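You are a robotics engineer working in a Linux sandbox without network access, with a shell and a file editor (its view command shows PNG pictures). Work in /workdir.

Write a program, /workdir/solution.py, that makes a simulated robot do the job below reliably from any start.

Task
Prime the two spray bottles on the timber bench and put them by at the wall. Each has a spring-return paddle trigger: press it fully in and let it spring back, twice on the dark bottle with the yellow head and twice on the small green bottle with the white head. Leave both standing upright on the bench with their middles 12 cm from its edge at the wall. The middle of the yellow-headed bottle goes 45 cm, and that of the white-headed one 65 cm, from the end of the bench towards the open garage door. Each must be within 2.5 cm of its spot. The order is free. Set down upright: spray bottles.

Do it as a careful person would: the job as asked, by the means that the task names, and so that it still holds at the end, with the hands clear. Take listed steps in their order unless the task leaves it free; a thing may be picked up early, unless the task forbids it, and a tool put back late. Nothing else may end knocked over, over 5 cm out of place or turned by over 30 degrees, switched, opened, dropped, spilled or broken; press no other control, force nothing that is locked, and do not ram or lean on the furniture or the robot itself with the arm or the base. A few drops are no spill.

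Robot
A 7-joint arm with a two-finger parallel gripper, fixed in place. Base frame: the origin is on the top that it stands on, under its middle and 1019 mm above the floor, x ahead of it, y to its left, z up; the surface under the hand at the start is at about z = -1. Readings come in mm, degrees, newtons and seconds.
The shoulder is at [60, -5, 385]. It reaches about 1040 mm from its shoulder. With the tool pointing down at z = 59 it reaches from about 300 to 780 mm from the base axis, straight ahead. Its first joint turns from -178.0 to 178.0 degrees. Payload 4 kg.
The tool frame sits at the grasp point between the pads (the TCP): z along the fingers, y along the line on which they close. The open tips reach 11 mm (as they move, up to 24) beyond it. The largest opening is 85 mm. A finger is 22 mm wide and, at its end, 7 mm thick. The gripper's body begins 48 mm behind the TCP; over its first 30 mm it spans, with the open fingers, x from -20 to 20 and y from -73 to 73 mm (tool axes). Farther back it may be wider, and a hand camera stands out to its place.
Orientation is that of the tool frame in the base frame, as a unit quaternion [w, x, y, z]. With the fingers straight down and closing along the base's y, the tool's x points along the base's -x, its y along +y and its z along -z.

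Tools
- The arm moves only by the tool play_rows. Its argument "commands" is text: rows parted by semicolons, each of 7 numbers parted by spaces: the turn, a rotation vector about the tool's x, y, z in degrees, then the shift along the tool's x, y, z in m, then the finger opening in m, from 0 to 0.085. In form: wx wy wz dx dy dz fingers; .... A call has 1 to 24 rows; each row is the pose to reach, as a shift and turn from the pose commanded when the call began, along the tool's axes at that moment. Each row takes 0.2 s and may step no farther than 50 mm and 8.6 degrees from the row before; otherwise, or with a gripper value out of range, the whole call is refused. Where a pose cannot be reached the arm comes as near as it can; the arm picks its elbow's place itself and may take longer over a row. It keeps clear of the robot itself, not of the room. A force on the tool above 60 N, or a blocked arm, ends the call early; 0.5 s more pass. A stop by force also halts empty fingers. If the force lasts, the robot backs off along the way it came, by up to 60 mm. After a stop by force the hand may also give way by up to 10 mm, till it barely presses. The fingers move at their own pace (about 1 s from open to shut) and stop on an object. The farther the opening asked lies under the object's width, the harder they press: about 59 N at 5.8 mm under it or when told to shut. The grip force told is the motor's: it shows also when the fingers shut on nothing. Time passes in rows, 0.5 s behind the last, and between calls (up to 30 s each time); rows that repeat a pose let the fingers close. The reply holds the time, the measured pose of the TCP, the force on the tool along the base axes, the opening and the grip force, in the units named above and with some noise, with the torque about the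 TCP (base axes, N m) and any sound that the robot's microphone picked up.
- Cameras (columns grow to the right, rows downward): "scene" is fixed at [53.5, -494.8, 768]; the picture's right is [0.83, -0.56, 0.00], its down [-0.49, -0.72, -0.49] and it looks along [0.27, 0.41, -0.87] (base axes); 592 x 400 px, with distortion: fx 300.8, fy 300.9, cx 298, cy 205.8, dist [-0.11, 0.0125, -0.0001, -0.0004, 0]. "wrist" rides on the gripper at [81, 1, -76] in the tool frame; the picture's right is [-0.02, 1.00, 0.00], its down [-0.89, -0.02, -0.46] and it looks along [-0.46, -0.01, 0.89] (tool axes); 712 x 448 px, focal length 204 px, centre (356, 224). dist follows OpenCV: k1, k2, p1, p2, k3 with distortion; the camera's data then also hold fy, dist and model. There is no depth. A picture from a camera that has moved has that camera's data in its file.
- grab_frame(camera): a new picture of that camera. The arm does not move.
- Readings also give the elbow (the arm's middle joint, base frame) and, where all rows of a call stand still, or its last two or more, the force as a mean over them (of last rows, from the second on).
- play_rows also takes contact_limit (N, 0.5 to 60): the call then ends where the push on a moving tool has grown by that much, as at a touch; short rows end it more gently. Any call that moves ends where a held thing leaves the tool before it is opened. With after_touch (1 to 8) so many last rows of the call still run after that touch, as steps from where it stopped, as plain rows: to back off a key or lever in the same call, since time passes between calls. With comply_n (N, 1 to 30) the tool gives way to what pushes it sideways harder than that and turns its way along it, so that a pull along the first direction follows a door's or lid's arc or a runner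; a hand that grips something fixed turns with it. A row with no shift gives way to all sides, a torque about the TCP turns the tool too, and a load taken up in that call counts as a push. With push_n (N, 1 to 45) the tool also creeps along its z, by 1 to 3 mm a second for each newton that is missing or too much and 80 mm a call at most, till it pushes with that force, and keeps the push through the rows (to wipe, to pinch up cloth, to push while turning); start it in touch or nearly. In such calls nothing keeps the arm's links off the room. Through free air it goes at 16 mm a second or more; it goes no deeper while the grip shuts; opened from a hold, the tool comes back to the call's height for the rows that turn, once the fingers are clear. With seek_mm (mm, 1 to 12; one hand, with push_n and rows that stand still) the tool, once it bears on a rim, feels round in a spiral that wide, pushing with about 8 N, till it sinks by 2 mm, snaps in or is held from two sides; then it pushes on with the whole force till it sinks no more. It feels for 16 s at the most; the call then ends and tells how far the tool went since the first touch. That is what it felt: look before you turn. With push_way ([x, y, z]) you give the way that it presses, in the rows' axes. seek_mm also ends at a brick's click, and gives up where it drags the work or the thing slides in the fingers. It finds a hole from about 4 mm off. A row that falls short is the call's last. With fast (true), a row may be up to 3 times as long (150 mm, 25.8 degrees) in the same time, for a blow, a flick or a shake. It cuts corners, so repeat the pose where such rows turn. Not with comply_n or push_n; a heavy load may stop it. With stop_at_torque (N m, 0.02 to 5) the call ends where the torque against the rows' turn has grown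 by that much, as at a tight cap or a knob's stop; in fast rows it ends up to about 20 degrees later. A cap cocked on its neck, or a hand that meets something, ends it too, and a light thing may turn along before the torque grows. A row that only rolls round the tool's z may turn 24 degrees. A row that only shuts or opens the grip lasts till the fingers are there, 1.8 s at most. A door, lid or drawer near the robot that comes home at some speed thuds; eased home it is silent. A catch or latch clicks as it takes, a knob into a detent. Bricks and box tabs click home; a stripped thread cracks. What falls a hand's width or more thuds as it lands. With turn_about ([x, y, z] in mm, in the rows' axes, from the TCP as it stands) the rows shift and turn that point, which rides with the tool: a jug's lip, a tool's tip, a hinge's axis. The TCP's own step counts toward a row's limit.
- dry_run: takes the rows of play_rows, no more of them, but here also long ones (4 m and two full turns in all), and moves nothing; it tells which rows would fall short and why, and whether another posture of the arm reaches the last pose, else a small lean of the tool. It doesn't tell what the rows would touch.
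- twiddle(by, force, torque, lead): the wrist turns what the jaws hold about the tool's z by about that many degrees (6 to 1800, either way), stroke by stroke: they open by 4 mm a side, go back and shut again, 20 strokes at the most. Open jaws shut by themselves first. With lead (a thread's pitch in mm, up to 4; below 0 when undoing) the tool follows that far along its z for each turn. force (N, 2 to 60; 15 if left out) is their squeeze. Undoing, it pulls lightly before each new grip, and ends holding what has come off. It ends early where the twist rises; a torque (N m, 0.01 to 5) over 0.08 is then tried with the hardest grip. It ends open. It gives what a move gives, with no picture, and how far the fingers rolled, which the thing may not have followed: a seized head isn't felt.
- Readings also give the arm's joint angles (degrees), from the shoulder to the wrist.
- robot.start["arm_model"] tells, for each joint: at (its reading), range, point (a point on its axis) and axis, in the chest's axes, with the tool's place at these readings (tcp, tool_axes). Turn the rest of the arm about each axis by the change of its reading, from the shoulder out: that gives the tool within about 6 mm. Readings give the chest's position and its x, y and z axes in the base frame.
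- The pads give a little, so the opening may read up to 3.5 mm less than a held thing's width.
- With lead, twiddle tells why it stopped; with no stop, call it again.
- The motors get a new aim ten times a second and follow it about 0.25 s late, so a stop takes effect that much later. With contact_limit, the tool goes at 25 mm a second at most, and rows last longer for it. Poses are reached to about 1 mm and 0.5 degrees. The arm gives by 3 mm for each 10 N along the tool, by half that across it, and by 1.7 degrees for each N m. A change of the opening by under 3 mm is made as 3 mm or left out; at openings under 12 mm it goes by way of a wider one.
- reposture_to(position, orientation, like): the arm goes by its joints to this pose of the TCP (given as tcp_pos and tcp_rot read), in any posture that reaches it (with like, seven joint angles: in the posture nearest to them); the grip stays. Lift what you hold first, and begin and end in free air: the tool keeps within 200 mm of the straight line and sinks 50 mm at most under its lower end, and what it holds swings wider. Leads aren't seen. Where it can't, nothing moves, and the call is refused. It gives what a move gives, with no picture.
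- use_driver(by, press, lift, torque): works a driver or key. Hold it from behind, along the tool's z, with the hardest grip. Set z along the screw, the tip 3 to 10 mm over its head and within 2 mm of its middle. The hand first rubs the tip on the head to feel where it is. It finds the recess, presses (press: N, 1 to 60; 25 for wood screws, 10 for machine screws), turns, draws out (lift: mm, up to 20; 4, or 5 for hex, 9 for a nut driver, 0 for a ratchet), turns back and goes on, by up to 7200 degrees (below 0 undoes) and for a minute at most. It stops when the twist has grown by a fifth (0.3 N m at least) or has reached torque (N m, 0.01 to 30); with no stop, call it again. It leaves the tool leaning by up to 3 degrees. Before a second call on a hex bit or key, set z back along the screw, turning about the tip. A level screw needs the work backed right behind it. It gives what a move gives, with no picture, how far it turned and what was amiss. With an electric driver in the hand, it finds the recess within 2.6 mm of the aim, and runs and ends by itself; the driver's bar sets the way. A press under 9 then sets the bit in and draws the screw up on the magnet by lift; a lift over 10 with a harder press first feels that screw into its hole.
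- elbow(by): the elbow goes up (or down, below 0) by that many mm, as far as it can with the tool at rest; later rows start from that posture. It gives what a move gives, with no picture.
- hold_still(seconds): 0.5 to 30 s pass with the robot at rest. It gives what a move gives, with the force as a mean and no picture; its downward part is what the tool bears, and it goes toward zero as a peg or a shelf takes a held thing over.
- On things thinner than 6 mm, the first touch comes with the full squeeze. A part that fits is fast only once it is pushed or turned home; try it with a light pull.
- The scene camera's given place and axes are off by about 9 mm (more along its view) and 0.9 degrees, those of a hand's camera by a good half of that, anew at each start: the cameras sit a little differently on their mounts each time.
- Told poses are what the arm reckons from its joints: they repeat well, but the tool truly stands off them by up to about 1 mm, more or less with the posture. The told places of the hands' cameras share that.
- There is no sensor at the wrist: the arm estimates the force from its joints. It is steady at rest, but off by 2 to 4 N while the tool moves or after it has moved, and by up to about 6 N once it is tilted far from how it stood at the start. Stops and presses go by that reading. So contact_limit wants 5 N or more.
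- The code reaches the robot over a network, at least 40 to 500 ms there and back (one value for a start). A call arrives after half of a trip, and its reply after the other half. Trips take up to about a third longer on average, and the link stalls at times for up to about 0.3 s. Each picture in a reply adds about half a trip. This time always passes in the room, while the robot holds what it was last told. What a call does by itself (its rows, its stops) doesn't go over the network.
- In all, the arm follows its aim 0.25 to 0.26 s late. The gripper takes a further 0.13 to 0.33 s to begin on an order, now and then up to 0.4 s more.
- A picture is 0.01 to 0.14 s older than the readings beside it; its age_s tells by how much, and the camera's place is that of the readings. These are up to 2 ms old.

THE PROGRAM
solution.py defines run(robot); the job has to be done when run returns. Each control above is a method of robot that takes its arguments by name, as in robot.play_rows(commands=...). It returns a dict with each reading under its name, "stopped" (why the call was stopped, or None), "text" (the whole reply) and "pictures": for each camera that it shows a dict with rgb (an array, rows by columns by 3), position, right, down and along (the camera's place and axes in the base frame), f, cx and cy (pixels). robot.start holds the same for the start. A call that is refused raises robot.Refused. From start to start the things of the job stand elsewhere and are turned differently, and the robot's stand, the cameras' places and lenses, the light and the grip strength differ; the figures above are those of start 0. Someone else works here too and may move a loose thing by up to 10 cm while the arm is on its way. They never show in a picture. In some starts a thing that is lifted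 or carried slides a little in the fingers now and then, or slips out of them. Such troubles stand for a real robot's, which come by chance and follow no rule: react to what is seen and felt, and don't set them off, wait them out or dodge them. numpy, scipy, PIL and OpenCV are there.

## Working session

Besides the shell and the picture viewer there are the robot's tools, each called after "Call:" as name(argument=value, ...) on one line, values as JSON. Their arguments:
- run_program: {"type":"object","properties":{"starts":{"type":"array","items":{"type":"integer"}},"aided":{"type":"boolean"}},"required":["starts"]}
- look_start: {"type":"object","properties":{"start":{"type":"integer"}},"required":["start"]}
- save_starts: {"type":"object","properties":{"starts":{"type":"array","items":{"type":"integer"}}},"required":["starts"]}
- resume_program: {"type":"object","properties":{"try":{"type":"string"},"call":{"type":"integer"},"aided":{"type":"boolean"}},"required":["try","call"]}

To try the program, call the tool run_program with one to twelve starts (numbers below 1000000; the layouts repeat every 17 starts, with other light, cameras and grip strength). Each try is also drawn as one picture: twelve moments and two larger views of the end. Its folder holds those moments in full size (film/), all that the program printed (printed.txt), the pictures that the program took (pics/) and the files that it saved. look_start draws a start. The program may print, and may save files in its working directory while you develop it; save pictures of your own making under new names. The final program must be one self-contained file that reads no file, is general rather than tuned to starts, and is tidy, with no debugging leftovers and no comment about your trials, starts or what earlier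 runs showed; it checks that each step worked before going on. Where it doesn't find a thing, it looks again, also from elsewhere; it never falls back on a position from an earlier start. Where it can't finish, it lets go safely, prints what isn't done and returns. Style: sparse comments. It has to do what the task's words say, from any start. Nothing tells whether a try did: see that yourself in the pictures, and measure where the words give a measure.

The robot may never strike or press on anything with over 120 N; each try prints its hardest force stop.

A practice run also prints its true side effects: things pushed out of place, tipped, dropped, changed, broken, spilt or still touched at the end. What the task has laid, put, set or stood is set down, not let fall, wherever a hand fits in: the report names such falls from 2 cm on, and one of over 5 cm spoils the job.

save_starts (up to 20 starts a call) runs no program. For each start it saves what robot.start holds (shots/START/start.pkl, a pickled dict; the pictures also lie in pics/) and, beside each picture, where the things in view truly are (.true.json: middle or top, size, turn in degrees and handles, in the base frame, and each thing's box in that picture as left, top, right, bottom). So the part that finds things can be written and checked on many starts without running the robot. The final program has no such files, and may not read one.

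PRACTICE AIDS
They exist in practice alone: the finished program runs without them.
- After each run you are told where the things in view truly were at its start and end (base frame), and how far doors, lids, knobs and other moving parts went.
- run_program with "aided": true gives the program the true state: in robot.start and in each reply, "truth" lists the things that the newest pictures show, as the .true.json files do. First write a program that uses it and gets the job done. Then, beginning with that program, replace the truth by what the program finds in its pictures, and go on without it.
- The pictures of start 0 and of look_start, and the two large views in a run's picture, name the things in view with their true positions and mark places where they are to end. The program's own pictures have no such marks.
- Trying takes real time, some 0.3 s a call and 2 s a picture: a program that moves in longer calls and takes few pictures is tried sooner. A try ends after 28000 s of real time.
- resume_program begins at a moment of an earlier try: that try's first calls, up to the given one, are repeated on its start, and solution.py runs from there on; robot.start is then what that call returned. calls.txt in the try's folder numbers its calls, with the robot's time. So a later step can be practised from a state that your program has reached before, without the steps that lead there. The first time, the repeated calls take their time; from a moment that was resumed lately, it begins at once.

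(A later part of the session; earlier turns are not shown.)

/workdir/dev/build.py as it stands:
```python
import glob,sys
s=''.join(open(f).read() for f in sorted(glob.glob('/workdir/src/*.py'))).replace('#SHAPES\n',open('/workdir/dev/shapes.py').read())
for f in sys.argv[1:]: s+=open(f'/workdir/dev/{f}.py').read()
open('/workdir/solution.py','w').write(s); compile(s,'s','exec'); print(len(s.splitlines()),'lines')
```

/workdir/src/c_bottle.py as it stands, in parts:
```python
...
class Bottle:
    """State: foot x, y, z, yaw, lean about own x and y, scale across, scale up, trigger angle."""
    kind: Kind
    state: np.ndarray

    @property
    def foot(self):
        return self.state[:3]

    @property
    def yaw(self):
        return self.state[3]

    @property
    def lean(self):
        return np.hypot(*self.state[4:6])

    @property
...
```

```bash
cd /workdir && python3 - <<'E'
p='src/c_bottle.py'
s=open(p).read()
s=s.replace('''    @property
    def lean(self):
        return np.hypot(*self.state[4:6])

''','')
open(p,'w').write(s)
E
python3 dev/build.py && wc -l solution.py && python3 -c "import solution" && cat solution.py | sed -n 1,420p
```

```text
1101 lines
1101 solution.py
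"""Stand two spray bottles at the wall of the bench and prime each with two trigger strokes.

Lengths are in mm and angles in degrees, in the base frame unless said otherwise.
"""
import itertools
from contextlib import suppress
from dataclasses import dataclass, replace

import cv2
import numpy as np
from scipy import ndimage
from scipy.optimize import least_squares
from scipy.sparse import coo_matrix
from scipy.sparse.csgraph import dijkstra
from scipy.spatial.transform import Rotation

UP = np.array([0.0, 0.0, 1.0])
FLAT = np.array([1.0, 1.0, 0.0])
CELL = 5  # of the grids laid over the bench


class Setback(Exception):
    """A step did not work."""


def level(heading):
    return np.array([np.cos(np.radians(heading)), np.sin(np.radians(heading)), 0.0])


def turn(vector):
    return Rotation.from_rotvec(vector, degrees=True).as_matrix()


def turn_between(a, b):
    return Rotation.from_matrix(a.T @ b).as_rotvec(degrees=True)


def wrap(angle, period=360):
    return (angle + period / 2) % period - period / 2


def aim(heading, pitch, camera_below=False):
    """Tool axes for fingers that point along heading, pitch degrees below the horizontal."""
    p = np.radians(pitch)
    z = level(heading) * np.cos(p) - UP * np.sin(p)
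    x = (level(heading) * np.sin(p) + UP * np.cos(p)) * (-1 if camera_below else 1)
    return np.column_stack([x, np.cross(z, x), z])


def finger_reach(opening):
    """How far the fingertips stand beyond the TCP; they swing on links."""
    return np.sqrt(57.15 ** 2 - (opening / 2 - 5.3) ** 2) - 32.4


# ---------------------------------------------------------------- pictures

class View:
    """A picture of the hand camera; mount corrects the camera's told place."""

    def __init__(self, picture, tcp, axes, opening, mount):
        self.picture, self.tcp, self.axes, self.opening = picture, tcp, axes, opening
        self.rgb = np.ascontiguousarray(picture["rgb"], np.uint8)
        self.smooth = cv2.GaussianBlur(self.rgb.astype(np.float32), (0, 0), 0.7)
        self.focal = np.array([picture["f"], picture.get("fy", picture["f"])])
        self.centre = np.array([picture["cx"], picture["cy"]]) - 0.5
        self.set_mount(mount)
        self.clear = self.past_hand()

    def set_mount(self, mount):
        told = np.column_stack([self.picture[k] for k in ("right", "down", "along")])
        self.origin = self.picture["position"] + told @ mount[:3]
        self.frame = told @ turn(mount[3:])

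    def depth(self, points):
        return (points - self.origin) @ self.frame[:, 2]

    def project(self, points):
        local = (points - self.origin) @ self.frame
        return local[..., :2] / np.maximum(local[..., 2:], 1.0) * self.focal + self.centre

    def rays(self, pixels):
        flat = (pixels - self.centre) / self.focal
        rays = np.concatenate([flat, np.ones_like(flat[..., :1])], -1) @ self.frame.T
        return rays / np.linalg.norm(rays, axis=-1, keepdims=True)

    def on_level(self, pixels, height):
        rays = self.rays(pixels)
        return self.origin + rays * (height - self.origin[2]) / np.minimum(rays[..., 2:], -1e-3)

    def past_hand(self):
        """Mask of the pixels that the gripper does not cover."""
        half, tip = self.opening / 2, finger_reach(self.opening)
        pad = [(12, half - 1, tip + 1), (12, half + 13, tip + 1), (12, half - 1, tip - 38), (12, half + 17, tip - 38)]
        link = [(15, half + 3, tip - 34), (15, half + 34, tip - 42), (21, half + 2, tip - 42),
                (21, 4, -66), (21, 76, -80)]
        palm = [(20, 0, -47), (20, 26, -47), (40, 0, -80), (34, 38, -80)]
        mask = np.ones(self.rgb.shape[:2], np.uint8)
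        for part, side in itertools.product((pad, link, palm), (1, -1)):
            corners = np.vstack([np.array(part) * [x, side, 1] for x in (1, -1)])
            pixels = self.project(self.tcp + corners @ self.axes.T)
            cv2.fillConvexPoly(mask, cv2.convexHull(np.clip(pixels, -9000, 9000).astype(np.int32)), 0)
        return cv2.erode(mask, np.ones((7, 7), np.uint8), borderValue=0)


def sample(image, pixels):
    """Image values at pixels (rows by columns by 2); zero outside."""
    pixels = np.clip(pixels, -9, 9000).astype(np.float32)
    return cv2.remap(image.astype(np.float32, copy=False), pixels[..., 0], pixels[..., 1], cv2.INTER_LINEAR)


def closest_approach(a, b, pixels_a, pixels_b):
    """Points where pairs of sight lines meet, and by how many pixels they miss."""
    u, v, base = a.rays(pixels_a), b.rays(pixels_b), b.origin - a.origin
    normal = np.cross(u, v)
    size = np.linalg.norm(normal, axis=1) + 1e-9
    along_u = np.sum(np.cross(base, v) * normal, 1) / size ** 2
    along_v = np.sum(np.cross(base, u) * normal, 1) / size ** 2
    miss = normal @ base / size / (np.hypot(along_u, along_v) + 1e-6) * a.focal[0]
    return (a.origin + u * along_u[:, None] + b.origin + v * along_v[:, None]) / 2, miss


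def calibrate(views):
    """The camera's mount error and the bench height, from features seen in several views."""
    sift = cv2.SIFT_create(2500, contrastThreshold=0.012, enable_precise_upscale=True)
    found = []
    for view in views:
        mask = cv2.erode(view.clear, np.ones((21, 21), np.uint8))
        keys, codes = sift.detectAndCompute(cv2.cvtColor(view.rgb, cv2.COLOR_RGB2GRAY), mask)
        if len(keys) > 1:
            found.append((view, np.array([k.pt for k in keys]), np.sqrt(codes / codes.sum(1, keepdims=True))))
    pairs = []
    for (a, at_a, codes_a), (b, at_b, codes_b) in itertools.combinations(found, 2):
        matches = [m for m, n in cv2.BFMatcher().knnMatch(codes_a, codes_b, k=2) if m.distance < 0.8 * n.distance]
        pairs.append((a, b, at_a[[m.queryIdx for m in matches]], at_b[[m.trainIdx for m in matches]]))

    def misses(mount, used):
        for view in views:
            view.set_mount(mount)
        return np.concatenate([closest_approach(*pair)[1] for pair in used] + [mount / [8, 8, 8, 1, 1, 1]])

    mount = np.zeros(6)
    for gate in (12, 3, 1.5):
        used = []
        for a, b, at_a, at_b in pairs:
            points, miss = closest_approach(a, b, at_a, at_b)
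            good = (abs(miss) < gate) & (a.depth(points) > 130) & (b.depth(points) > 130)
            used.append((a, b, at_a[good], at_b[good]))
        if sum(len(pair[2]) for pair in used) < 60:
            raise Setback("too few features to calibrate the hand camera")
        mount = least_squares(misses, mount, args=(used,), loss="cauchy", f_scale=gate / 4).x
        misses(mount, used)
    for view in views:
        view.clear = view.past_hand()
    points = np.vstack([closest_approach(*pair)[0] for pair in used])
    heights = points[np.all(abs(points - [600, 40, 0]) < [480, 320, 30], axis=1), 2]
    if len(heights) < 10:
        raise Setback("the bench top was not seen")
    return mount, np.median(heights[abs(heights - np.median(heights)) < 6])


# ---------------------------------------------------------------- bottles

REACHES = (12, 7, 4, 2.5, 2)  # how far from the outline each round of a fit looks for edges


def ramp(value, low, high):
    return np.clip((value - low) / (high - low), 0, 1)


def likeness(rgb):
    """How much each pixel looks like each colour of the bottles, from 0 to 1."""
    hue, sat, val = np.moveaxis(cv2.cvtColor(rgb / np.float32(255), cv2.COLOR_RGB2HSV), -1, 0)
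    vivid = ramp(sat, 0.45, 0.62) * ramp(val, 0.1, 0.2)
    return {"yellow": vivid * ramp(hue, 32, 39) * ramp(hue, 72, 62),
            "orange": vivid * ramp(hue, 15, 22) * ramp(hue, 47, 40),
            "green": ramp(sat, 0.2, 0.35) * ramp(hue, 70, 90) * ramp(hue, 175, 160) * ramp(val, 0.05, 0.12),
            "white": ramp(sat, 0.26, 0.14) * ramp(val, 0.3, 0.55),
            "dark": ramp(val, 0.42, 0.28) * ramp(sat * val, 0.14, 0.07)}


def slab(profile, half_width, bevel=0.0):
    """Corners of a side profile (x, z) drawn out across the bottle."""
    outer = np.array(profile, float)
    middle, half = (outer.max(0) + outer.min(0)) / 2, np.ptp(outer, axis=0) / 2
    inner = middle + (outer - middle) * (1 - bevel / half)
    return np.array([(x, side * y, z) for side in (1, -1)
                     for ring, y in ((outer, half_width - bevel), (inner, half_width)) for x, z in ring])


def lathe(*rings):
    """Corners of a stack of ellipses (half length, half width, z)."""
    angles = np.linspace(0, 2 * np.pi, 24, endpoint=False)
    return np.array([(a * np.cos(t), b * np.sin(t), z) for a, b, z in rings for t in angles])


@dataclass(frozen=True, eq=False)
class Kind:
    """A bottle's shape at nominal size: origin under the neck, nozzle towards -x."""
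    name: str
    from_end: float     # its spot's distance from the bench's door end
    parts: dict         # name: (colour, corners of a convex piece)
    marks: tuple        # (colour, x, z) of inner points, for the coarse search
    height: float
    head_width: float
    pivot: tuple        # of the trigger
    swing: float        # the trigger's full turn
    press_at: tuple     # low on the trigger, for leverage
    back_at: tuple      # where the other finger backs the neck
    press_pitch: float


MIDDLE_X = -7
WHITE = Kind(
    name="white-headed bottle", from_end=650, height=241, head_width=24,
    parts={"body": (None, lathe((41, 26, 0), (41, 26, 85))),
           "shoulder": ("green", lathe((41, 26, 85), (36.5, 24, 100), (12.5, 13, 150))),
           "neck": ("green", lathe((13, 13, 148), (13, 13, 175))),
           "collar": ("orange", lathe((16, 16, 175), (16, 16, 194))),
           "stem": ("orange", lathe((10.5, 10.5, 194), (10.5, 10.5, 208))),
           "head": ("white", slab([(-42, 241), (24, 236.5), (31, 229.5), (38, 204.5), (-9, 205), (-43, 219)], 12, 2)),
           "tail": ("white", slab([(12.5, 208), (35, 216.5), (39, 199), (35, 193)], 12, 2)),
           "nozzle": ("orange", slab([(-57, 221), (-57, 237.5), (-43, 237.5), (-43, 221)], 7.5, 1)),
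           "trigger": ("orange", slab([(-39.5, 217), (-30.5, 215), (-39, 191), (-46, 187)], 7, 1)),
           "trigger tip": ("orange", slab([(-39, 191), (-46, 187), (-38, 166.5), (-43.5, 167)], 7, 1))},
    marks=(("white", -36, 232), ("white", -15, 228), ("white", 6, 226), ("white", 26, 226), ("orange", -51, 230),
           ("orange", 0, 184), ("green", 0, 135), ("green", -24, 95), ("green", 24, 95)),
    pivot=(-35.5, 0, 218), swing=20, press_at=(-44.4, 0, 174), back_at=(16, 0, 183), press_pitch=15)
YELLOW = Kind(
    name="yellow-headed bottle", from_end=450, height=270, head_width=27,
    parts={"body": (None, lathe((43.5, 27, 0), (43.5, 27, 123))),
           "shoulder": ("dark", lathe((43.5, 27, 123), (14.5, 14.5, 184.5))),
           "neck": ("dark", lathe((14.5, 14.5, 184.5), (14.5, 14.5, 207))),
           "collar": ("yellow", lathe((15.5, 15.5, 207), (15.5, 15.5, 231))),
           "head": ("yellow", slab([(-59.5, 262), (19, 269.5), (36.5, 241.5), (13, 229.5), (-59.5, 247)], 12.5, 1.5)),
           "trigger": ("yellow", slab([(-37, 242), (-32.5, 240.5), (-48.5, 191), (-52.5, 192.5)], 5.5, 1))},
    marks=(("yellow", -52, 257), ("yellow", -34, 257), ("yellow", -16, 257), ("yellow", 4, 257), ("yellow", 24, 250),
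           ("dark", 0, 185), ("dark", -20, 145), ("dark", 20, 145)),
    pivot=(-34.5, 0, 243), swing=24, press_at=(-49.8, 0, 201), back_at=(14.5, 0, 205), press_pitch=20)
KINDS = (WHITE, YELLOW)


@dataclass(frozen=True, eq=False)
class Bottle:
    """State: foot x, y, z, yaw, lean about own x and y, scale across, scale up, trigger angle."""
    kind: Kind
    state: np.ndarray

    @property
    def foot(self):
        return self.state[:3]

    @property
    def yaw(self):
        return self.state[3]

    @property
    def scale(self):
        return self.state[[6, 6, 7]]

    @property
    def trigger(self):
        return self.state[8]

    @property
    def axes(self):
        return turn(UP * self.yaw) @ turn([*self.state[4:6], 0])

    @property
    def middle(self):
        return self.place([MIDDLE_X, 0, self.kind.height / 2])

    @property
    def head(self):
        return self.place([0, 0, self.kind.height - 17])

    def place(self, points):
        return self.foot + (points * self.scale) @ self.axes.T

    def standing(self, foot, yaw):
        return replace(self, state=np.r_[foot, yaw, 0, 0, self.state[6:8], 0])

    def pieces(self):
        swing, pivot, to_base = turn([0, -self.trigger, 0]), self.kind.pivot, self.axes * self.scale
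        return [self.foot + ((corners - pivot) @ swing.T + pivot if name.startswith("trigger") else corners) @ to_base.T
                for name, (_, corners) in self.kind.parts.items()]


def hull_mask(view, corners):
    mask = np.zeros(view.clear.shape, np.uint8)
    if view.depth(corners).min() > 5:
        pixels = np.clip(view.project(corners), -9000, 9000) * 16
        cv2.fillConvexPoly(mask, cv2.convexHull(pixels.astype(np.int32)), 1, shift=4)
    return mask


def outline(view, bottle, clear):
    """Visible outline samples: two corner numbers, the share between them, the normal, the piece."""
    pieces = bottle.pieces()
    masks = [hull_mask(view, corners) for corners in pieces]
    away = [np.linalg.norm(corners.mean(0) - view.origin) for corners in pieces]
    firsts = np.cumsum([0] + [len(corners) for corners in pieces])
    rows = [np.zeros((0, 6))]
    for k, (corners, (colour, _)) in enumerate(zip(pieces, bottle.kind.parts.values())):
        if colour is None or masks[k].sum() < 6:
            continue
        pixels = view.project(corners)
        ring = cv2.convexHull(pixels.astype(np.float32), returnPoints=False).ravel()
        sides = pixels[np.roll(ring, -1)] - pixels[ring]
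        lengths = np.linalg.norm(sides, axis=1) + 1e-9
        ends = np.cumsum(lengths)
        spacing = max(2.0, view.focal[0] / away[k] * (6 if k < 2 else 2))
        run = np.arange(1, ends[-1], spacing)
        side = np.searchsorted(ends, run)
        share = 1 - (ends[side] - run) / lengths[side]
        normal = sides[side][:, ::-1] * [1, -1] / lengths[side, None]
        outside = pixels[ring[side]] + sides[side] * share[:, None] + 1.5 * normal
        free = clear.copy()
        for j, mask in enumerate(masks):
            if j != k and (away[j] < away[k] + 60 or k < 2):
                free[mask > 0] = 0
        seen = sample(free, outside[None])[0] > 0.9
        rows.append(np.column_stack([ring[side] + firsts[k], np.roll(ring, -1)[side] + firsts[k],
                                     share, normal, np.full(len(run), k)])[seen])
    return np.vstack(rows)


def outline_points(corners, samples):
    first, second, share = samples[:, 0].astype(int), samples[:, 1].astype(int), samples[:, 2:3]
    return corners[first] * (1 - share) + corners[second] * share


def edge_offsets(view, bottle, samples, reach):
    """For each outline sample, the pixels along its normal to the real edge; NaN where none shows."""
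    points = outline_points(np.vstack(bottle.pieces()), samples)
    span = np.clip(reach * view.focal[0] / view.depth(points).mean(), 2.5, 30)
    steps = np.arange(-np.ceil(span) - 2, np.ceil(span) + 2.1, 0.5)
    strips = sample(view.smooth, view.project(points)[:, None] + samples[:, None, 3:5] * steps[:, None])
    colours = np.array([colour for colour, _ in bottle.kind.parts.values()])[samples[:, 5].astype(int)]
    like = sum(value * (colours == colour)[:, None] for colour, value in likeness(strips).items())
    slope = np.linalg.norm(strips[:, 5:-3] - strips[:, 3:-5], axis=2)
    peak = slope >= ndimage.maximum_filter1d(slope, 3, axis=1, mode="constant", cval=999)
    fitting = like[:, :-8] * (1 - 0.7 * like[:, 8:])
    if view.origin[2] < bottle.head[2]:  # from below, the shaded bottle stands dark against the wall
        fitting = np.maximum(fitting, ramp(strips[:, :-8].sum(2) / (strips[:, 8:].sum(2) + 1), 0.9, 0.7))
    merit = peak * np.sqrt(slope) * fitting
    best = np.argmax(merit * np.exp(-0.7 * (steps[4:-4] / span) ** 2), axis=1).clip(1, slope.shape[1] - 2)
    each = np.arange(len(best))
    before, at, after = (slope[each, best + d] for d in (-1, 0, 1))
    offsets = steps[4:-4][best] + 0.25 * (after - before) / np.maximum(2 * at - before - after, 1e-6)
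    return np.where(merit[each, best] > 0.8, offsets, np.nan)


def fit(views, guess, slack, others=(), reaches=REACHES):
    """Fit a bottle's outline to the views, within about slack of the guess.

    Also returns each view's share of the outline that lies on a real edge (NaN where it is out of sight).
    """
    slack, bottle = np.array(slack, float), guess
    free = slack > 0
    clear = [view.clear.copy() for view in views]
    for (view, mask), other in itertools.product(zip(views, clear), others):
        for corners in other.pieces():
            if np.linalg.norm(corners.mean(0) - view.origin) < np.linalg.norm(guess.head - view.origin):
                mask[hull_mask(view, corners) > 0] = 0

    def varied(change):
        state = guess.state.copy()
        state[free] += change * slack[free]
        return replace(guess, state=state)

    def misses(change, targets, soft):
        corners = np.vstack(varied(change).pieces())
        pixels = np.concatenate([np.sum((view.project(outline_points(corners, samples)) - edge) * samples[:, 3:5], 1)
                                 for view, samples, edge in targets])
        return np.r_[0.5 * soft * np.sign(pixels) * np.sqrt(np.log1p((pixels / soft) ** 2)), change]

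    change, support = np.zeros(free.sum()), np.full(len(views), np.nan)
    for reach in reaches:
        targets, corners = [], np.vstack(bottle.pieces())
        for k, view in enumerate(views):
            samples = outline(view, bottle, clear[k])
            support[k] = np.nan
            if np.sum(samples[:, 5] > 2) >= 20:
                offsets = edge_offsets(view, bottle, samples, reach)
                points, good = outline_points(corners, samples), np.isfinite(offsets)
                edge = view.project(points) + samples[:, 3:5] * offsets[:, None]
                targets.append((view, samples[good], edge[good]))
                support[k] = np.mean(abs(offsets) < 0.8 + 1.2 * view.focal[0] / view.depth(points))
        if not targets:
            break
        change = least_squares(misses, change, args=(targets, max(0.6, reach / 4)), max_nfev=12).x
        bottle = varied(change)
    return bottle, support


def candidates(views, kind, height, count=3):
    """Upright poses at which the views show the bottle's colours best."""
    def shifted(layer, offset):
        return np.roll(layer, -np.rint(offset[:2] / CELL).astype(int), (0, 1))

    grid = np.stack(np.mgrid[100:1150:CELL, -380:460:CELL, :1], -1)[:, :, 0]
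    maps = [likeness(view.smooth) for view in views]
    best, poses = np.zeros(grid.shape[:2]), np.zeros((*grid.shape[:2], 2))
    for scale in np.arange(0.85, 1.1, 0.05):
        layers = {}
        for colour, z in {(colour, z) for colour, _, z in kind.marks}:
            total, seen = 0, 0.3
            for view, like in zip(views, maps):
                pixels = view.project(grid + UP * (height + z * scale))
                total, seen = total + sample(like[colour] * view.clear, pixels), seen + sample(view.clear, pixels)
            layers[colour, z] = cv2.GaussianBlur((total / seen) ** 1.5, (0, 0), 0.8)
        for yaw in range(-180, 180, 12):
            votes = {}
            for colour, x, z in kind.marks:
                at, left, right = (shifted(layers[colour, z], level(yaw) * x + level(yaw + 90) * y)
                                   for y in (0, 26, -26))
                narrow = z > kind.height - 30
                votes.setdefault(colour, []).append(at - narrow * 0.7 * np.minimum(left, right))
            means = [np.mean(vote, axis=0).clip(0) for vote in votes.values()]
            score = means[0] * np.prod([0.15 + mean for mean in means[1:]], axis=0)
```

```bash
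cd /workdir && sed -n 420,780p solution.py
```

```text
            score = means[0] * np.prod([0.15 + mean for mean in means[1:]], axis=0)
            poses[score > best] = yaw, scale
            best = np.maximum(best, score)
    for _ in range(count):
        i, j = np.unravel_index(np.argmax(best), best.shape)
        yield Bottle(kind, np.array([*grid[i, j, :2], height, poses[i, j, 0], 0, 0, 1, poses[i, j, 1], 0]))
        best[np.linalg.norm(grid - grid[i, j], axis=2) < 18] = 0


# ---------------------------------------------------------------- bench

FROM_WALL = 120


@dataclass(frozen=True)
class Bench:
    """The top, by its corner at the wall and the door end and the heading of its planks."""
    corner: np.ndarray
    yaw: float

    @property
    def to_wall(self):
        return level(self.yaw + 90)

    def point(self, from_end, from_wall):
        return self.corner - np.multiply.outer(from_end, level(self.yaw)) - np.multiply.outer(from_wall, self.to_wall)

    def from_end(self, points):
        return (self.corner - points) @ level(self.yaw)

    def from_wall(self, points):
        return (self.corner - points) @ self.to_wall

    def spot(self, kind):
        return self.point(kind.from_end, FROM_WALL)

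    def grid(self):
        return self.point(*np.meshgrid(np.arange(0, 1000, CELL), np.arange(0, 530, CELL), indexing="ij"))

    def cells(self, points):
        return np.rint(np.stack([self.from_end(points), self.from_wall(points)], -1) / CELL).astype(np.int32)


def log_colours(views, points):
    """Log RGB of a grid of points in each view, masked where the view does not show them."""
    layers = []
    for view in views:
        pixels = view.project(points)
        hidden = np.repeat(sample(view.clear, pixels)[..., None] < 0.99, 3, -1)
        layers.append(np.ma.array(np.log(sample(view.smooth, pixels) + 8), mask=hidden))
    return np.ma.stack(layers)


def measure_bench(views, height):
    """Heading from the plank joints, wall edge from where the wood's colour ends, door end from its straight edge."""
    def patch(yaw, along, across):
        return along[:, None, None] * level(yaw) + across[:, None] * level(yaw + 90) + UP * height

    def joints(yaw):
        grey = log_colours(views, patch(yaw, np.arange(230, 850, 8), np.arange(-220, 300, 2))).mean(-1)
        dips = (grey[..., :-6] + grey[..., 6:] - 2 * grey[..., 3:-3]).clip(-1, 1)
        return np.sum(dips.mean((0, 1)) ** 2)

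    yaw = max(np.arange(-14, 14.1, 1), key=joints)
    yaw = max(yaw + np.arange(-0.75, 0.8, 0.15), key=joints)

    across = np.arange(120, 480, 2)
    colours = log_colours(views, patch(yaw, np.arange(250, 850, 4), across))
    warmth = np.ma.median(np.ma.median(colours[..., 0] - colours[..., 2], 0), 0).filled(0)
    drop = -ndimage.gaussian_filter1d(ndimage.median_filter(warmth, 15), 4, order=1)
    near = np.argmax(drop[:-25]) + np.arange(-3, 9)
    grey = np.ma.median(np.ma.median(colours.mean(-1), 0), 0).filled(9)
    wall = across[near[np.argmin(grey[near])]] + 2.5  # the darkest line lies just short of the edge

    along = np.arange(820, 1300, 2)
    colours = log_colours(views, patch(yaw, along, np.arange(wall - 520, wall - 15, 4)))
    step = np.sqrt(((colours[:, 4:] - colours[:, :-4]) ** 2).sum(-1))
    edge = np.ma.median(step, 0).clip(0, 0.5).mean(1).filled(0)
    edge -= ndimage.median_filter(edge, 17)
    if drop[:-25].max() < 0.004 or edge.max() < 0.04:
        raise Setback("the bench's edges were not seen")
    return Bench(level(yaw) * along[2 + np.argmax(edge)] + level(yaw + 90) * wall + UP * height, yaw)


def clutter(bench, views, bottles):
    """Mask of the bench cells that things other than the bottles take up."""
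    grid = bench.grid()
    covers = [cv2.dilate(sum((hull_mask(view, corners) for bottle in bottles for corners in bottle.pieces()),
                             1 - view.clear), np.ones((7, 7), np.uint8)) for view in views]
    wood = np.ma.median(log_colours(views, grid).reshape(len(views), -1, 3), 1)
    taken = np.zeros(grid.shape[:2], bool)
    for height in (10, 70):
        points = grid + UP * height
        off = (log_colours(views, points) - wood[:, None, None]).filled(0)
        strange = (np.ptp(off, axis=-1) > 0.4) | (off.mean(-1) < -0.65)
        seen = []
        for view, cover in zip(views, covers):
            pixels = view.project(points)
            behind = view.on_level(pixels, bench.corner[2])
            seen.append((sample(cover, pixels) == 0) & (sample(view.clear, pixels) > 0.99)
                        & (abs(bench.from_wall(behind) - 270) < 255) & (bench.from_end(behind) > 0))
        count = np.sum(seen, 0)
        taken |= ndimage.binary_opening((count >= 2) & (np.sum(strange & seen, 0) > 0.7 * count), np.ones((4, 4)))
    return taken


def plan_route(bench, start, goal, hazards):
    """Waypoints for a bottle's foot; a hazard is a mask of cells and the offsets that must miss it."""
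    grid = bench.grid()
    room = np.minimum(bench.from_wall(grid) - 65, 520 - bench.from_wall(grid))
    for taken, offsets in hazards:
        shape = np.zeros((61, 61), np.uint8)
        cv2.fillConvexPoly(shape, cv2.convexHull(30 + bench.cells(bench.corner + offsets)[:, ::-1]), 1)
        blocked = cv2.dilate(taken.astype(np.uint8), shape) > 0
        if blocked.any():
            gap = ndimage.distance_transform_edt(~blocked) - ndimage.distance_transform_edt(blocked)
            room = np.minimum(room, gap * CELL)
    cost = 1 + (np.maximum(30 - room, 0) / 10) ** 3
    index = np.arange(cost.size).reshape(cost.shape)
    links = [(index[1:], index[:-1], 1), (index[:, 1:], index[:, :-1], 1),
             (index[1:, 1:], index[:-1, :-1], 1.414), (index[1:, :-1], index[:-1, 1:], 1.414)]
    a, b = (np.concatenate([link[k].ravel() for link in links]) for k in (0, 1))
    weights = np.concatenate([np.full(link[0].size, link[2]) for link in links]) * (cost.flat[a] + cost.flat[b])

    def node(points):
        return np.ravel_multi_index(tuple(bench.cells(points).T), cost.shape, mode="clip")

    towards = dijkstra(coo_matrix((weights, (a, b)), (cost.size,) * 2), False, node(goal), True)[1]
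    nodes = [node(start)]
    while towards[nodes[-1]] >= 0:
        nodes.append(towards[nodes[-1]])
    path = np.vstack([start, grid.reshape(-1, 3)[nodes[1:-1]], goal])

    def can_cut(i, j):
        straight, winding = np.linspace(path[i], path[j], 80), path[i:j + 1]
        return j == i + 1 or room.flat[node(straight)].min() >= min(22, room.flat[node(winding)].min() - 2)

    route, i = [], 0
    while i < len(path) - 1:
        i = next(j for j in range(len(path) - 1, i, -1) if can_cut(i, j))
        route.append(path[i])
    return route


# ---------------------------------------------------------------- arm

SHOULDER = np.array([60.0, 0.0, 385.0])
CRUISE = 400
FREE_AIR = np.array([580.0, -60.0, 430.0])
WIDE = 85


def overhead(position):
    return position * FLAT + UP * CRUISE


def poses_between(start, goal, step):
    """Even steps from one pose to another; a degree counts as 5.5 mm."""
    shift, spin = goal[0] - start[0], turn_between(start[1], goal[1])
    count = np.ceil(max(step, np.linalg.norm(shift), 5.5 * np.linalg.norm(spin)) / step)
    return [(start[0] + shift * share, start[1] @ turn(spin * share)) for share in np.arange(1, count + 1) / count]


def hand_balls(tcp, axes, opening):
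    """Centres and radii of balls that cover the fingers, the cameras and the wrist."""
    half, tip = opening / 2, finger_reach(opening)
    paired = [(0, half + 4, tip - 10, 12), (0, half + 17, tip - 42, 16), (0, 46, -78, 22), (0, 25, -115, 38),
              (55, 30, -160, 22)]
    single = [(81, 0, -84, 26), (0, 0, -170, 48), (0, 0, -235, 50), (0, 0, -310, 72)]
    balls = np.array(single + paired + [(x, -y, z, radius) for x, y, z, radius in paired], float)
    return tcp + balls[:, :3] @ axes.T, balls[:, 3]


def reach_margin(tcp, axes):
    stretch = np.linalg.norm(tcp - 310 * axes[:, 2] - SHOULDER)
    return min(stretch - 265, 725 - stretch)


class Arm:
    """Straight moves of the tool, and pictures from its camera."""

    def __init__(self, robot):
        self.robot, self.mount, self.order = robot, np.zeros(6), WIDE
        self.note(robot.start)

    def note(self, reply):
        self.tcp = np.array(reply["tcp_pos"], float)
        self.axes = Rotation.from_quat(np.roll(reply["tcp_rot"], -1)).as_matrix()
        self.commanded = self.tcp, self.axes
        self.opening, self.squeeze = reply["opening"], reply["finger_force"]
        self.force, self.joints = np.array(reply["wrist_force"], float), reply["joint angles"]

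    def rows(self, poses, orders):
        origin, frame = self.commanded
        rows = [(*turn_between(frame, axes), *(position - origin) @ frame / 1000, order / 1000)
                for (position, axes), order in zip(poses, np.broadcast_to(orders, len(poses)))]
        return "; ".join(" ".join(f"{value:.5f}" for value in row) for row in rows)

    def reaches(self, poses):
        return "would fall short" not in self.robot.dry_run(commands=self.rows(poses, self.order))["text"]

    def play(self, poses, orders, **options):
        reply = self.robot.play_rows(commands=self.rows(poses, orders), **options)
        self.note(reply)
        if not reply["stopped"] and self.stalled() and np.linalg.norm(poses[-1][0] - self.tcp) < 10:
            self.commanded = poses[-1]  # under load the arm stands off its command
        return reply["stopped"]

    def glide(self, position, axes=None, step=40, **options):
        """Go straight, step mm a row; returns why it was stopped, if it was."""
        goal = position, self.commanded[1] if axes is None else axes
        for _ in range(6):
            poses = poses_between(self.commanded, goal, step)
            stopped = self.play(poses[:24], self.order, **options)
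            if stopped or len(poses) <= 24:
                return stopped
        return "the arm made no headway"

    def move(self, position, axes=None, step=40, **options):
        stopped = self.glide(position, axes, step, **options)
        if stopped or np.linalg.norm(position - self.tcp) > 10:
            raise Setback(stopped or "the arm fell short of a pose")

    def rise(self):
        if self.tcp[2] < CRUISE - 10:
            self.glide(overhead(self.tcp), step=25)

    def raise_elbow(self):
        """Keeps the elbow from leaning over towards the wall."""
        with suppress(self.robot.Refused):
            self.note(self.robot.elbow(by=100))

    def unflip(self):
        """A flat grasp can bend the wrist through to its other side, where it would run into its limits."""
        if self.joints[5] < 0:
            self.rise()
            self.glide(FREE_AIR)
            with suppress(self.robot.Refused):
                self.note(self.robot.reposture_to(position=FREE_AIR.tolist(), orientation=[0, 1, 0, 0],
                                                  like=[0, 25, 0, 80, 0, 75, 0]))

    def grip(self, order):
        self.order = order
        if self.play([self.commanded] * 3, order):
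            self.play([self.commanded] * 3, order)

    def work_fingers(self, orders, pose_at):
        """Step through the orders, with the tool at the pose that belongs to each."""
        self.order = orders[-1]
        orders = [*orders] + [self.order] * 3
        if self.play([pose_at(order) for order in orders], orders):
            self.glide(*pose_at(self.order), step=10)
            self.grip(self.order)

    def stalled(self):
        """Whether something keeps the fingers from their order."""
        return self.opening > self.order + 1.2 and self.squeeze > 5

    def look(self):
        picture = self.robot.grab_frame(camera="wrist")["pictures"]["wrist"]
        return View(picture, self.tcp, self.axes, self.opening, self.mount)


# ---------------------------------------------------------------- planning

GRIP_DEPTH = 9
LIFT = 14


def footprint(bottle):
    return np.vstack(bottle.pieces()) * FLAT


def gap_to(bottle, points):
    """Level distances of points from a bottle's footprint."""
    hull = cv2.convexHull(footprint(bottle)[:, :2].astype(np.float32))
    return -np.array([cv2.pointPolygonTest(hull, (float(x), float(y)), True) for x, y, _ in points])


def grip_point(bottle):
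    return bottle.place([0, 0, bottle.kind.height]) - UP * GRIP_DEPTH


def hand_room(bench, others, tcp, axes, opening):
    """The least gap between the hand and the wall or the other bottles."""
    centres, radii = hand_balls(tcp, axes, opening)
    gaps = [bench.from_wall(centres)]
    for other in others:
        above = centres[:, 2] - grip_point(other)[2] - GRIP_DEPTH
        gaps.append(np.hypot(gap_to(other, centres).clip(0), above.clip(0)))
    return np.min(gaps - radii)


@dataclass(frozen=True)
class Grasp:
    """A grip across the head from above; where it is askew or aside, the closing fingers bring the bottle in line."""
    tcp: np.ndarray
    heading: float
    pitch: float
    opening: float

    @property
    def axes(self):
        return aim(self.heading, self.pitch)


def grasps(bench, bottle, target, others):
    """Grasps that can take the bottle to the target, the best first."""
    ranked, square = [], wrap(bottle.yaw, 180)
    for pitch, askew, aside in itertools.product(range(40, 116, 5), (0, 10, -10, 20, -20, 30, 40), (0, 6, 12)):
        slant = np.radians(abs(askew))
        opening = bottle.kind.head_width / np.cos(slant) + 30 * np.tan(slant) + 2 * aside + (24 if askew else 30)
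        if opening > WIDE:
            continue
        grasp = Grasp(grip_point(bottle) - bench.to_wall * aside, square + askew, pitch, opening)
        ends = (grasp.tcp, grasp.axes), (grip_point(target), aim(wrap(target.yaw, 180), pitch))
        reach = min(reach_margin(position, axes) for tcp, axes in ends for position in (tcp, overhead(tcp)))
        room = min(hand_room(bench, others, tcp, axes, opening) for tcp, axes in ends)
        if reach > 0 and room > -3:
            merit = 2 * min(room, 14) + 0.3 * min(room, 35) + 0.2 * min(reach, 50)
            ranked.append((merit - 0.3 * abs(askew) - aside - 0.1 * abs(pitch - 80), grasp))
    return [grasp for _, grasp in sorted(ranked, key=lambda entry: -entry[0])]


def carry_poses(bench, taken, bottle, target, grasp, others):
    """Tool poses that lead the lifted bottle round the clutter and the other bottles."""
    start, swing = grasp.tcp * FLAT + UP * target.foot[2], wrap(target.yaw - grasp.heading, 180)
    held = bottle.standing(start, target.yaw - swing)
    shape = np.vstack([footprint(each) - each.foot * FLAT for each in (held, target)])
    hazards = [(taken, shape)]
    for other in others:
        centres, radii = hand_balls(grasp.tcp + UP * LIFT, grasp.axes, bottle.kind.head_width)
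        low = [centre - grasp.tcp + level(side) * radius for centre, radius in zip(centres, radii)
               for side in range(0, 360, 45) if centre[2] - radius < grip_point(other)[2] + GRIP_DEPTH + 8]
        mask = np.zeros(taken.shape, np.uint8)
        cv2.fillConvexPoly(mask, cv2.convexHull(bench.cells(footprint(other))[:, ::-1].copy()), 1)
        hazards.append((mask, np.vstack([shape, *low])))
    route = np.array([start] + plan_route(bench, start, target.foot, hazards))
    run = np.cumsum(np.linalg.norm(np.diff(route, axis=0), axis=1) + 1e-6)
    return [(foot * FLAT + UP * (grasp.tcp[2] + LIFT), aim(grasp.heading + swing * done / run[-1], grasp.pitch))
            for foot, done in zip(route[1:], run)]


class Pinch:
    """A grip from the room's side, with one pad's upper edge on the trigger and the other's behind the neck."""

    def __init__(self, bench, bottle):
        heading = bench.yaw + 90 + wrap(bottle.yaw - bench.yaw, 180)
        self.bottle, self.inward, self.across = bottle, level(heading), level(bottle.yaw)
        self.axes, self.axes_overhead = aim(heading, bottle.kind.press_pitch, True), aim(heading, 70, True)
        self.relaxed, self.pressed = (np.linalg.norm(self.span(share)) for share in (0, 1))
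        self.tcp = self.pose(self.relaxed)[0]

    def span(self, share):
        """From the pad on the trigger to the other, at a share of the trigger's travel."""
        kind, bottle = self.bottle.kind, self.bottle
        lever = turn([0, -share * kind.swing, 0]) @ (np.subtract(kind.press_at, kind.pivot) * bottle.scale)
        return bottle.place(kind.back_at) - bottle.place(kind.pivot) - bottle.axes @ lever

    def share(self, opening):
        return np.clip((self.relaxed - opening) / (self.relaxed - self.pressed), 0, 1)
```

```bash
cd /workdir && sed -n 780,1110p solution.py
```

```text
        return np.clip((self.relaxed - opening) / (self.relaxed - self.pressed), 0, 1)

    def pose(self, opening):
        """The tool's pose at which the bottle stands undisturbed between fingers this far apart."""
        share = self.share(opening)
        span = self.span(share)
        width = np.linalg.norm(span)
        axes = turn(-np.degrees(np.arcsin(span[2] / width)) * self.bottle.axes[:, 1]) @ self.axes
        between = self.bottle.place(self.bottle.kind.back_at) - span / 2 - UP * share
        return between - axes @ [-11, 0, finger_reach(width) - 17], axes


# ---------------------------------------------------------------- job

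STROKES = 2
HUB = np.array([520.0, 0.0, CRUISE])
# x, y, heading, pitch, camera below the fingers
SURVEY = ((420, 100, 0, 90, False), (540, -120, 0, 65, False), (780, -80, 0, 55, False),
          (760, 130, 0, 55, False), (660, 100, 90, 80, True), (440, 20, 90, 70, True))
SECOND_SURVEY = ((330, 60, 0, 100, False), (450, -170, 0, 85, False), (690, -180, 0, 70, False),
                 (830, 30, 0, 50, False), (600, 120, 0, 70, False), (560, -40, 90, 75, True))
# How far a fit may stray from its guess, in the order of a bottle's state
ANY_SIZE = (30, 30, 2, 20, 0, 0, 0.05, 0.06, 0)
STANDING = (15, 15, 0.5, 10, 0, 0, 0, 0, 0)
IN_HAND = (20, 10, 3, 3, 2, 5, 0, 0, 0)
IN_JAWS = (6, 4, 1, 3, 2, 3, 0, 0, 15)
CONVINCING = 0.55
# Turns and lengthwise shifts of a coarse guess that are worth a fit
VARIATIONS = ((0, 0), (180, -22), (0, 22), (0, -22), (35, 0), (-35, 0))


class Job:
    def __init__(self, robot):
        self.arm = Arm(robot)
        self.bench = self.taken = None
        self.bottles, self.strokes = {}, dict.fromkeys(KINDS, 0)
        self.tries_left = dict.fromkeys(KINDS, 16)
        self.touched = set()  # handled since they were last located
        self.checked = set()  # located since anything was last handled

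    def others(self, kind):
        return [bottle for bottle in self.bottles.values() if bottle.kind is not kind]

    def miss(self, kind):
        return np.linalg.norm((self.bottles[kind].middle - self.bench.spot(kind))[:2])

    # ------------------------------------------------------------ looking

    def tour(self, stations):
        views = []
        self.arm.rise()
        for x, y, *attitude in stations:
            self.arm.glide(np.array([x, y, CRUISE]), aim(*attitude))
            views.append(self.arm.look())
        return views

    def survey(self):
        """Calibrate the hand camera, then find the bench, the bottles and the clutter."""
        arm = self.arm
        arm.rise()
        arm.glide(HUB)
        views = [arm.look()]
        # The half turn of the wrist has to go the way that leads away from its joint limit.
        arm.glide(HUB, aim(-90 * np.sign(arm.joints[6]), 90, True))
        views.append(arm.look())
        for stations in (SURVEY, SECOND_SURVEY):
            views += self.tour(stations)
            try:
                arm.mount, height = calibrate(views)
                self.bench = measure_bench(views, height)
            except Setback as why:
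                print(f"Looking again: {why}.")
                continue
            if all([self.search(kind, views[-8:]) for kind in KINDS]):
                break
        if self.bench is None:
            raise Setback("the bench could not be measured")
        self.taken = clutter(self.bench, views, self.bottles.values())

    def search(self, kind, views):
        """Look for a standing bottle anywhere in the views; most of those that show it have to agree."""
        known, others, fits = self.bottles.get(kind), self.others(kind), []
        guesses = list(candidates(views, kind, self.bench.corner[2]))
        for (spin, shift), guess in itertools.product(VARIATIONS, guesses):
            guess = guess.standing(guess.foot + level(guess.yaw) * shift, guess.yaw + spin)
            bottle, support = fit(views, guess, ANY_SIZE, others, (24, 18, *REACHES))
            agree = support > CONVINCING
            if agree.sum() >= max(2, 0.6 * np.isfinite(support).sum()):
                fits.append((support[agree].sum(), bottle, agree))
                if np.nanmean(support) > 0.72:
                    break
        if not fits:
            return False
        _, bottle, agree = max(fits, key=lambda entry: entry[0])
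        same_size = known and abs(bottle.head[2] - known.head[2]) < 5
        if same_size:
            bottle = known.standing(bottle.foot * FLAT + UP * known.foot[2], bottle.yaw)
        views = list(itertools.compress(views, agree))
        self.bottles[kind] = fit(views, bottle, STANDING if same_size else ANY_SIZE, others)[0]
        return True

    def confirm(self, kind, views):
        """Add a new view and refit the bottle; returns how far it lay from where it was believed to be."""
        views.append(self.arm.look())
        before = self.bottles[kind]
        bottle, support = fit(views, before, STANDING, self.others(kind))
        if np.isnan(support[-1]) or np.nanmin(support) < CONVINCING - 0.1:
            return np.inf
        self.bottles[kind] = bottle
        return np.linalg.norm(bottle.head - before.head) + 0.5 * abs(bottle.yaw - before.yaw)

    def expect(self, kind, views, within):
        if self.confirm(kind, views) > within:
            raise Setback(f"the {kind.name} is not where it was last seen")

    def locate(self, kind):
        """Find the bottle afresh: at its last place, then round that, then all over the bench."""
        self.touched.discard(kind)
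        self.checked.add(kind)
        if kind in self.bottles:
            head = self.bottles[kind].head
            x, y, _ = head - self.bench.to_wall * max(70, 150 - self.bench.from_wall(head))
            x, views = np.clip(x, 330, 720), []
            for station in ((x, y, 90, 80, True), (x, y + 20, 0, np.interp(x, (400, 720), (90, 60)), False)):
                self.arm.rise()
                self.arm.glide(np.array([*station[:2], CRUISE]), aim(*station[2:]))
                moved = self.confirm(kind, views)
                if moved < 4:
                    return
            if self.search(kind, views + self.tour([(x - 30, y - 110, 45, 80, False)])):
                return
        for stations in (SURVEY, SECOND_SURVEY):
            if self.search(kind, self.tour(stations)):
                return
        self.bottles.pop(kind, None)
        self.tries_left[kind] -= 7
        raise Setback(f"the {kind.name} was not found standing on the bench")

    # ------------------------------------------------------------ carrying

    def target(self, kind):
        """The bottle as it should stand: on its spot, its flat side about parallel to the wall."""
        bottle = self.bottles[kind]
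        askew = wrap(bottle.yaw - self.bench.yaw, 180)
        yaw = bottle.yaw - askew + np.clip(askew, -12, 8)
        return bottle.standing((self.bench.spot(kind) - level(yaw) * MIDDLE_X) * FLAT + UP * bottle.foot[2], yaw)

    def spot_room(self, kind):
        return min((gap_to(other, footprint(self.target(kind))).min() for other in self.others(kind)), default=np.inf)

    def carry(self, kind):
        """Take the bottle by its head and stand it on its spot, or aside while the other bottle is on that."""
        arm, views, others, target = self.arm, [], self.others(kind), self.target(kind)
        if self.spot_room(kind) < 20:
            target = target.standing(target.foot - self.bench.to_wall * 170, target.yaw)
        arm.raise_elbow()
        for grasp in grasps(self.bench, self.bottles[kind], target, others)[:20]:
            poses = carry_poses(self.bench, self.taken, self.bottles[kind], target, grasp, others)
            if arm.reaches([(overhead(grasp.tcp), grasp.axes), (grasp.tcp, grasp.axes)] + poses[-22:]):
                break
        else:
            raise Setback(f"no clear way to take the {kind.name} was found")
        offset = grasp.tcp - grip_point(self.bottles[kind])
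        arm.order = grasp.opening
        arm.move(overhead(grasp.tcp), grasp.axes)
        arm.raise_elbow()
        self.expect(kind, views, within=10)
        arm.move(grasp.tcp + UP * 55, grasp.axes)
        self.expect(kind, views, within=6)
        grasp = replace(grasp, tcp=grip_point(self.bottles[kind]) + offset)
        try:
            arm.move(grasp.tcp, grasp.axes, step=10, contact_limit=9)
            self.expect(kind, [], within=7)
            self.haul(kind, grasp, poses)
        finally:
            self.set_down(kind, grasp)

    def haul(self, kind, grasp, poses):
        """Grip, lift and go through the poses in short legs, checking the hold after each."""
        arm, empty = self.arm, self.arm.force[2]
        arm.grip(kind.head_width * self.bottles[kind].scale[0] - 7)
        if not arm.stalled():
            raise Setback(f"the fingers missed the {kind.name}")
        for pose in [(grasp.tcp + UP * LIFT, grasp.axes), *poses]:
            for leg in poses_between(arm.commanded, pose, 31):
                arm.move(*leg, step=10.5)
                if not (arm.stalled() and self.hangs(kind, empty - arm.force[2])):
                    raise Setback(f"the {kind.name} slipped")

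    def under_hand(self, kind, clearance):
        arm, bottle = self.arm, self.bottles[kind]
        heading = np.degrees(np.arctan2(arm.axes[1, 1], arm.axes[0, 1])) + 90
        return bottle.standing(arm.tcp * FLAT + UP * (bottle.foot[2] + clearance),
                               bottle.yaw + wrap(heading - bottle.yaw, 180))

    def hangs(self, kind, weight):
        """Whether the gripped bottle is clear of the bench; a picture helps where the felt weight is small."""
        if weight > 4.5:
            return True
        views = [self.arm.look()]
        down, up = (fit(views, self.under_hand(kind, clearance), IN_HAND, reaches=REACHES[1:])[1][0]
                    for clearance in (0, LIFT))
        return up > down if abs(up - down) > 0.1 else weight > 2

    def set_down(self, kind, grasp):
        """Lower the bottle until the bench bears it, let go and leave upwards."""
        arm = self.arm
        if arm.order < grasp.opening:
            if arm.stalled():
                arm.glide(arm.tcp * FLAT + UP * (grasp.tcp[2] - 2), step=2, contact_limit=6)
            self.bottles[kind] = self.under_hand(kind, 0)
            arm.grip(kind.head_width + 30)
        arm.rise()

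    # ------------------------------------------------------------ priming

    def prime(self, kind):
        arm, views = self.arm, []
        pinch = Pinch(self.bench, self.bottles[kind])
        arm.order = WIDE
        arm.move(overhead(pinch.tcp - pinch.inward * 110), pinch.axes_overhead)
        self.expect(kind, views, within=10)
        try:
            for short, step in ((90, 30), (48, 15), (0, 10)):
                pinch = Pinch(self.bench, self.bottles[kind])
                arm.move(pinch.tcp - pinch.inward * short, pinch.axes, step)
                self.expect(kind, views, within=6)
            while self.strokes[kind] < STROKES:
                self.stroke(kind)
        finally:
            self.back_off(Pinch(self.bench, self.bottles[kind]))

    def trigger_share(self, kind, view, expected):
        """How far in the view shows the trigger, from 0 to 1; NaN where it cannot tell."""
        bottle, best = self.bottles[kind], (CONVINCING, np.nan)
        for share in (expected, 0.5, 1 - expected):
            seen, support = fit([view], replace(bottle, state=np.r_[bottle.state[:8], share * kind.swing]), IN_JAWS)
            if support[0] > best[0] + 0.03:
                best = support[0], seen.trigger / kind.swing
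        return best[1]

    def stroke(self, kind):
        """Press the trigger to its stop once and let it spring back."""
        arm, pinch, views = self.arm, Pinch(self.bench, self.bottles[kind]), []
        loose, late = pinch.relaxed + 9, pinch.pressed + 5
        steps = np.linspace(loose, late, int((loose - late) / 3.2) + 1)
        arm.move(pinch.tcp, pinch.axes, step=10)
        arm.grip(loose)
        try:
            arm.glide(*pinch.pose(loose), step=10)
            arm.work_fingers([*steps[1:], pinch.pressed - 5], pinch.pose)
            for _ in range(3):
                felt, seen = pinch.share(arm.opening), self.trigger_share(kind, arm.look(), 0.9)
                if arm.stalled() and np.nanmean([felt, seen]) > 0.85:
                    break
                arm.grip(arm.order - 4)
            else:
                raise Setback(f"the trigger of the {kind.name} did not reach its stop")
            self.strokes[kind] += 1
        finally:
            if arm.order < loose:
                arm.work_fingers(steps[::-1].repeat(2), pinch.pose)  # slowly, or the spring would kick the bottle
            arm.glide(pinch.tcp, pinch.axes, step=10)
            arm.grip(WIDE)
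        self.expect(kind, views, within=20)
        if self.trigger_share(kind, views[0], 0.1) > 0.4:
            raise Setback(f"the trigger of the {kind.name} did not spring back")

    def back_off(self, pinch):
        """Leave the bottle on the level, since its head overhangs the fingers, and only then go up."""
        arm = self.arm
        short = (pinch.tcp - arm.tcp) @ pinch.inward
        if short < 20:
            arm.glide(arm.tcp + pinch.across * np.clip((pinch.tcp - arm.tcp) @ pinch.across, -8, 8), step=5)
        if short < 80:
            arm.glide(arm.tcp - pinch.inward * (90 - max(short, 0)), step=12)
        arm.glide(overhead(arm.tcp - pinch.inward * 20), pinch.axes_overhead)

    # ------------------------------------------------------------ sequence

    def open_steps(self):
        """The steps that are still to do, the most urgent first."""
        kinds = [kind for kind in KINDS if self.tries_left[kind] > 0]
        yield from ((self.locate, kind) for kind in kinds if kind in self.touched or kind not in self.bottles)
        astray = [kind for kind in kinds if self.miss(kind) > (11 if self.strokes[kind] else 8)]
        yield from ((self.carry, kind) for kind in sorted(astray, key=lambda kind: -min(self.spot_room(kind), 60)))
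        yield from ((self.prime, kind) for kind in kinds if self.strokes[kind] < STROKES)
        yield from ((self.locate, kind) for kind in kinds if kind not in self.checked)

    def work(self):
        self.survey()
        for _ in range(100):
            step, kind = next(self.open_steps(), (None, None))
            if step is None:
                return
            if step != self.locate:
                self.touched.add(kind)
                self.checked.clear()
            try:
                self.arm.unflip()
                step(kind)
            except (Setback, self.arm.robot.Refused) as why:
                print(f"Setback: {why}.")
                self.tries_left[kind] -= 1

    def report(self):
        for kind in KINDS:
            if kind not in self.bottles:
                print(f"Not done: the {kind.name} was not found standing; {self.strokes[kind]} strokes given.")
                continue
            done = self.strokes[kind] == STROKES and self.miss(kind) < 25
            print(f"{'Done' if done else 'Not done'}: the {kind.name} had {self.strokes[kind]} of {STROKES} strokes"
                  f" and stands {self.miss(kind):.0f} mm from its spot.")


def run(robot):
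    job = Job(robot)
    try:
        job.work()
    except (Setback, robot.Refused) as why:
        print(f"Stopped: {why}.")
    job.report()
```

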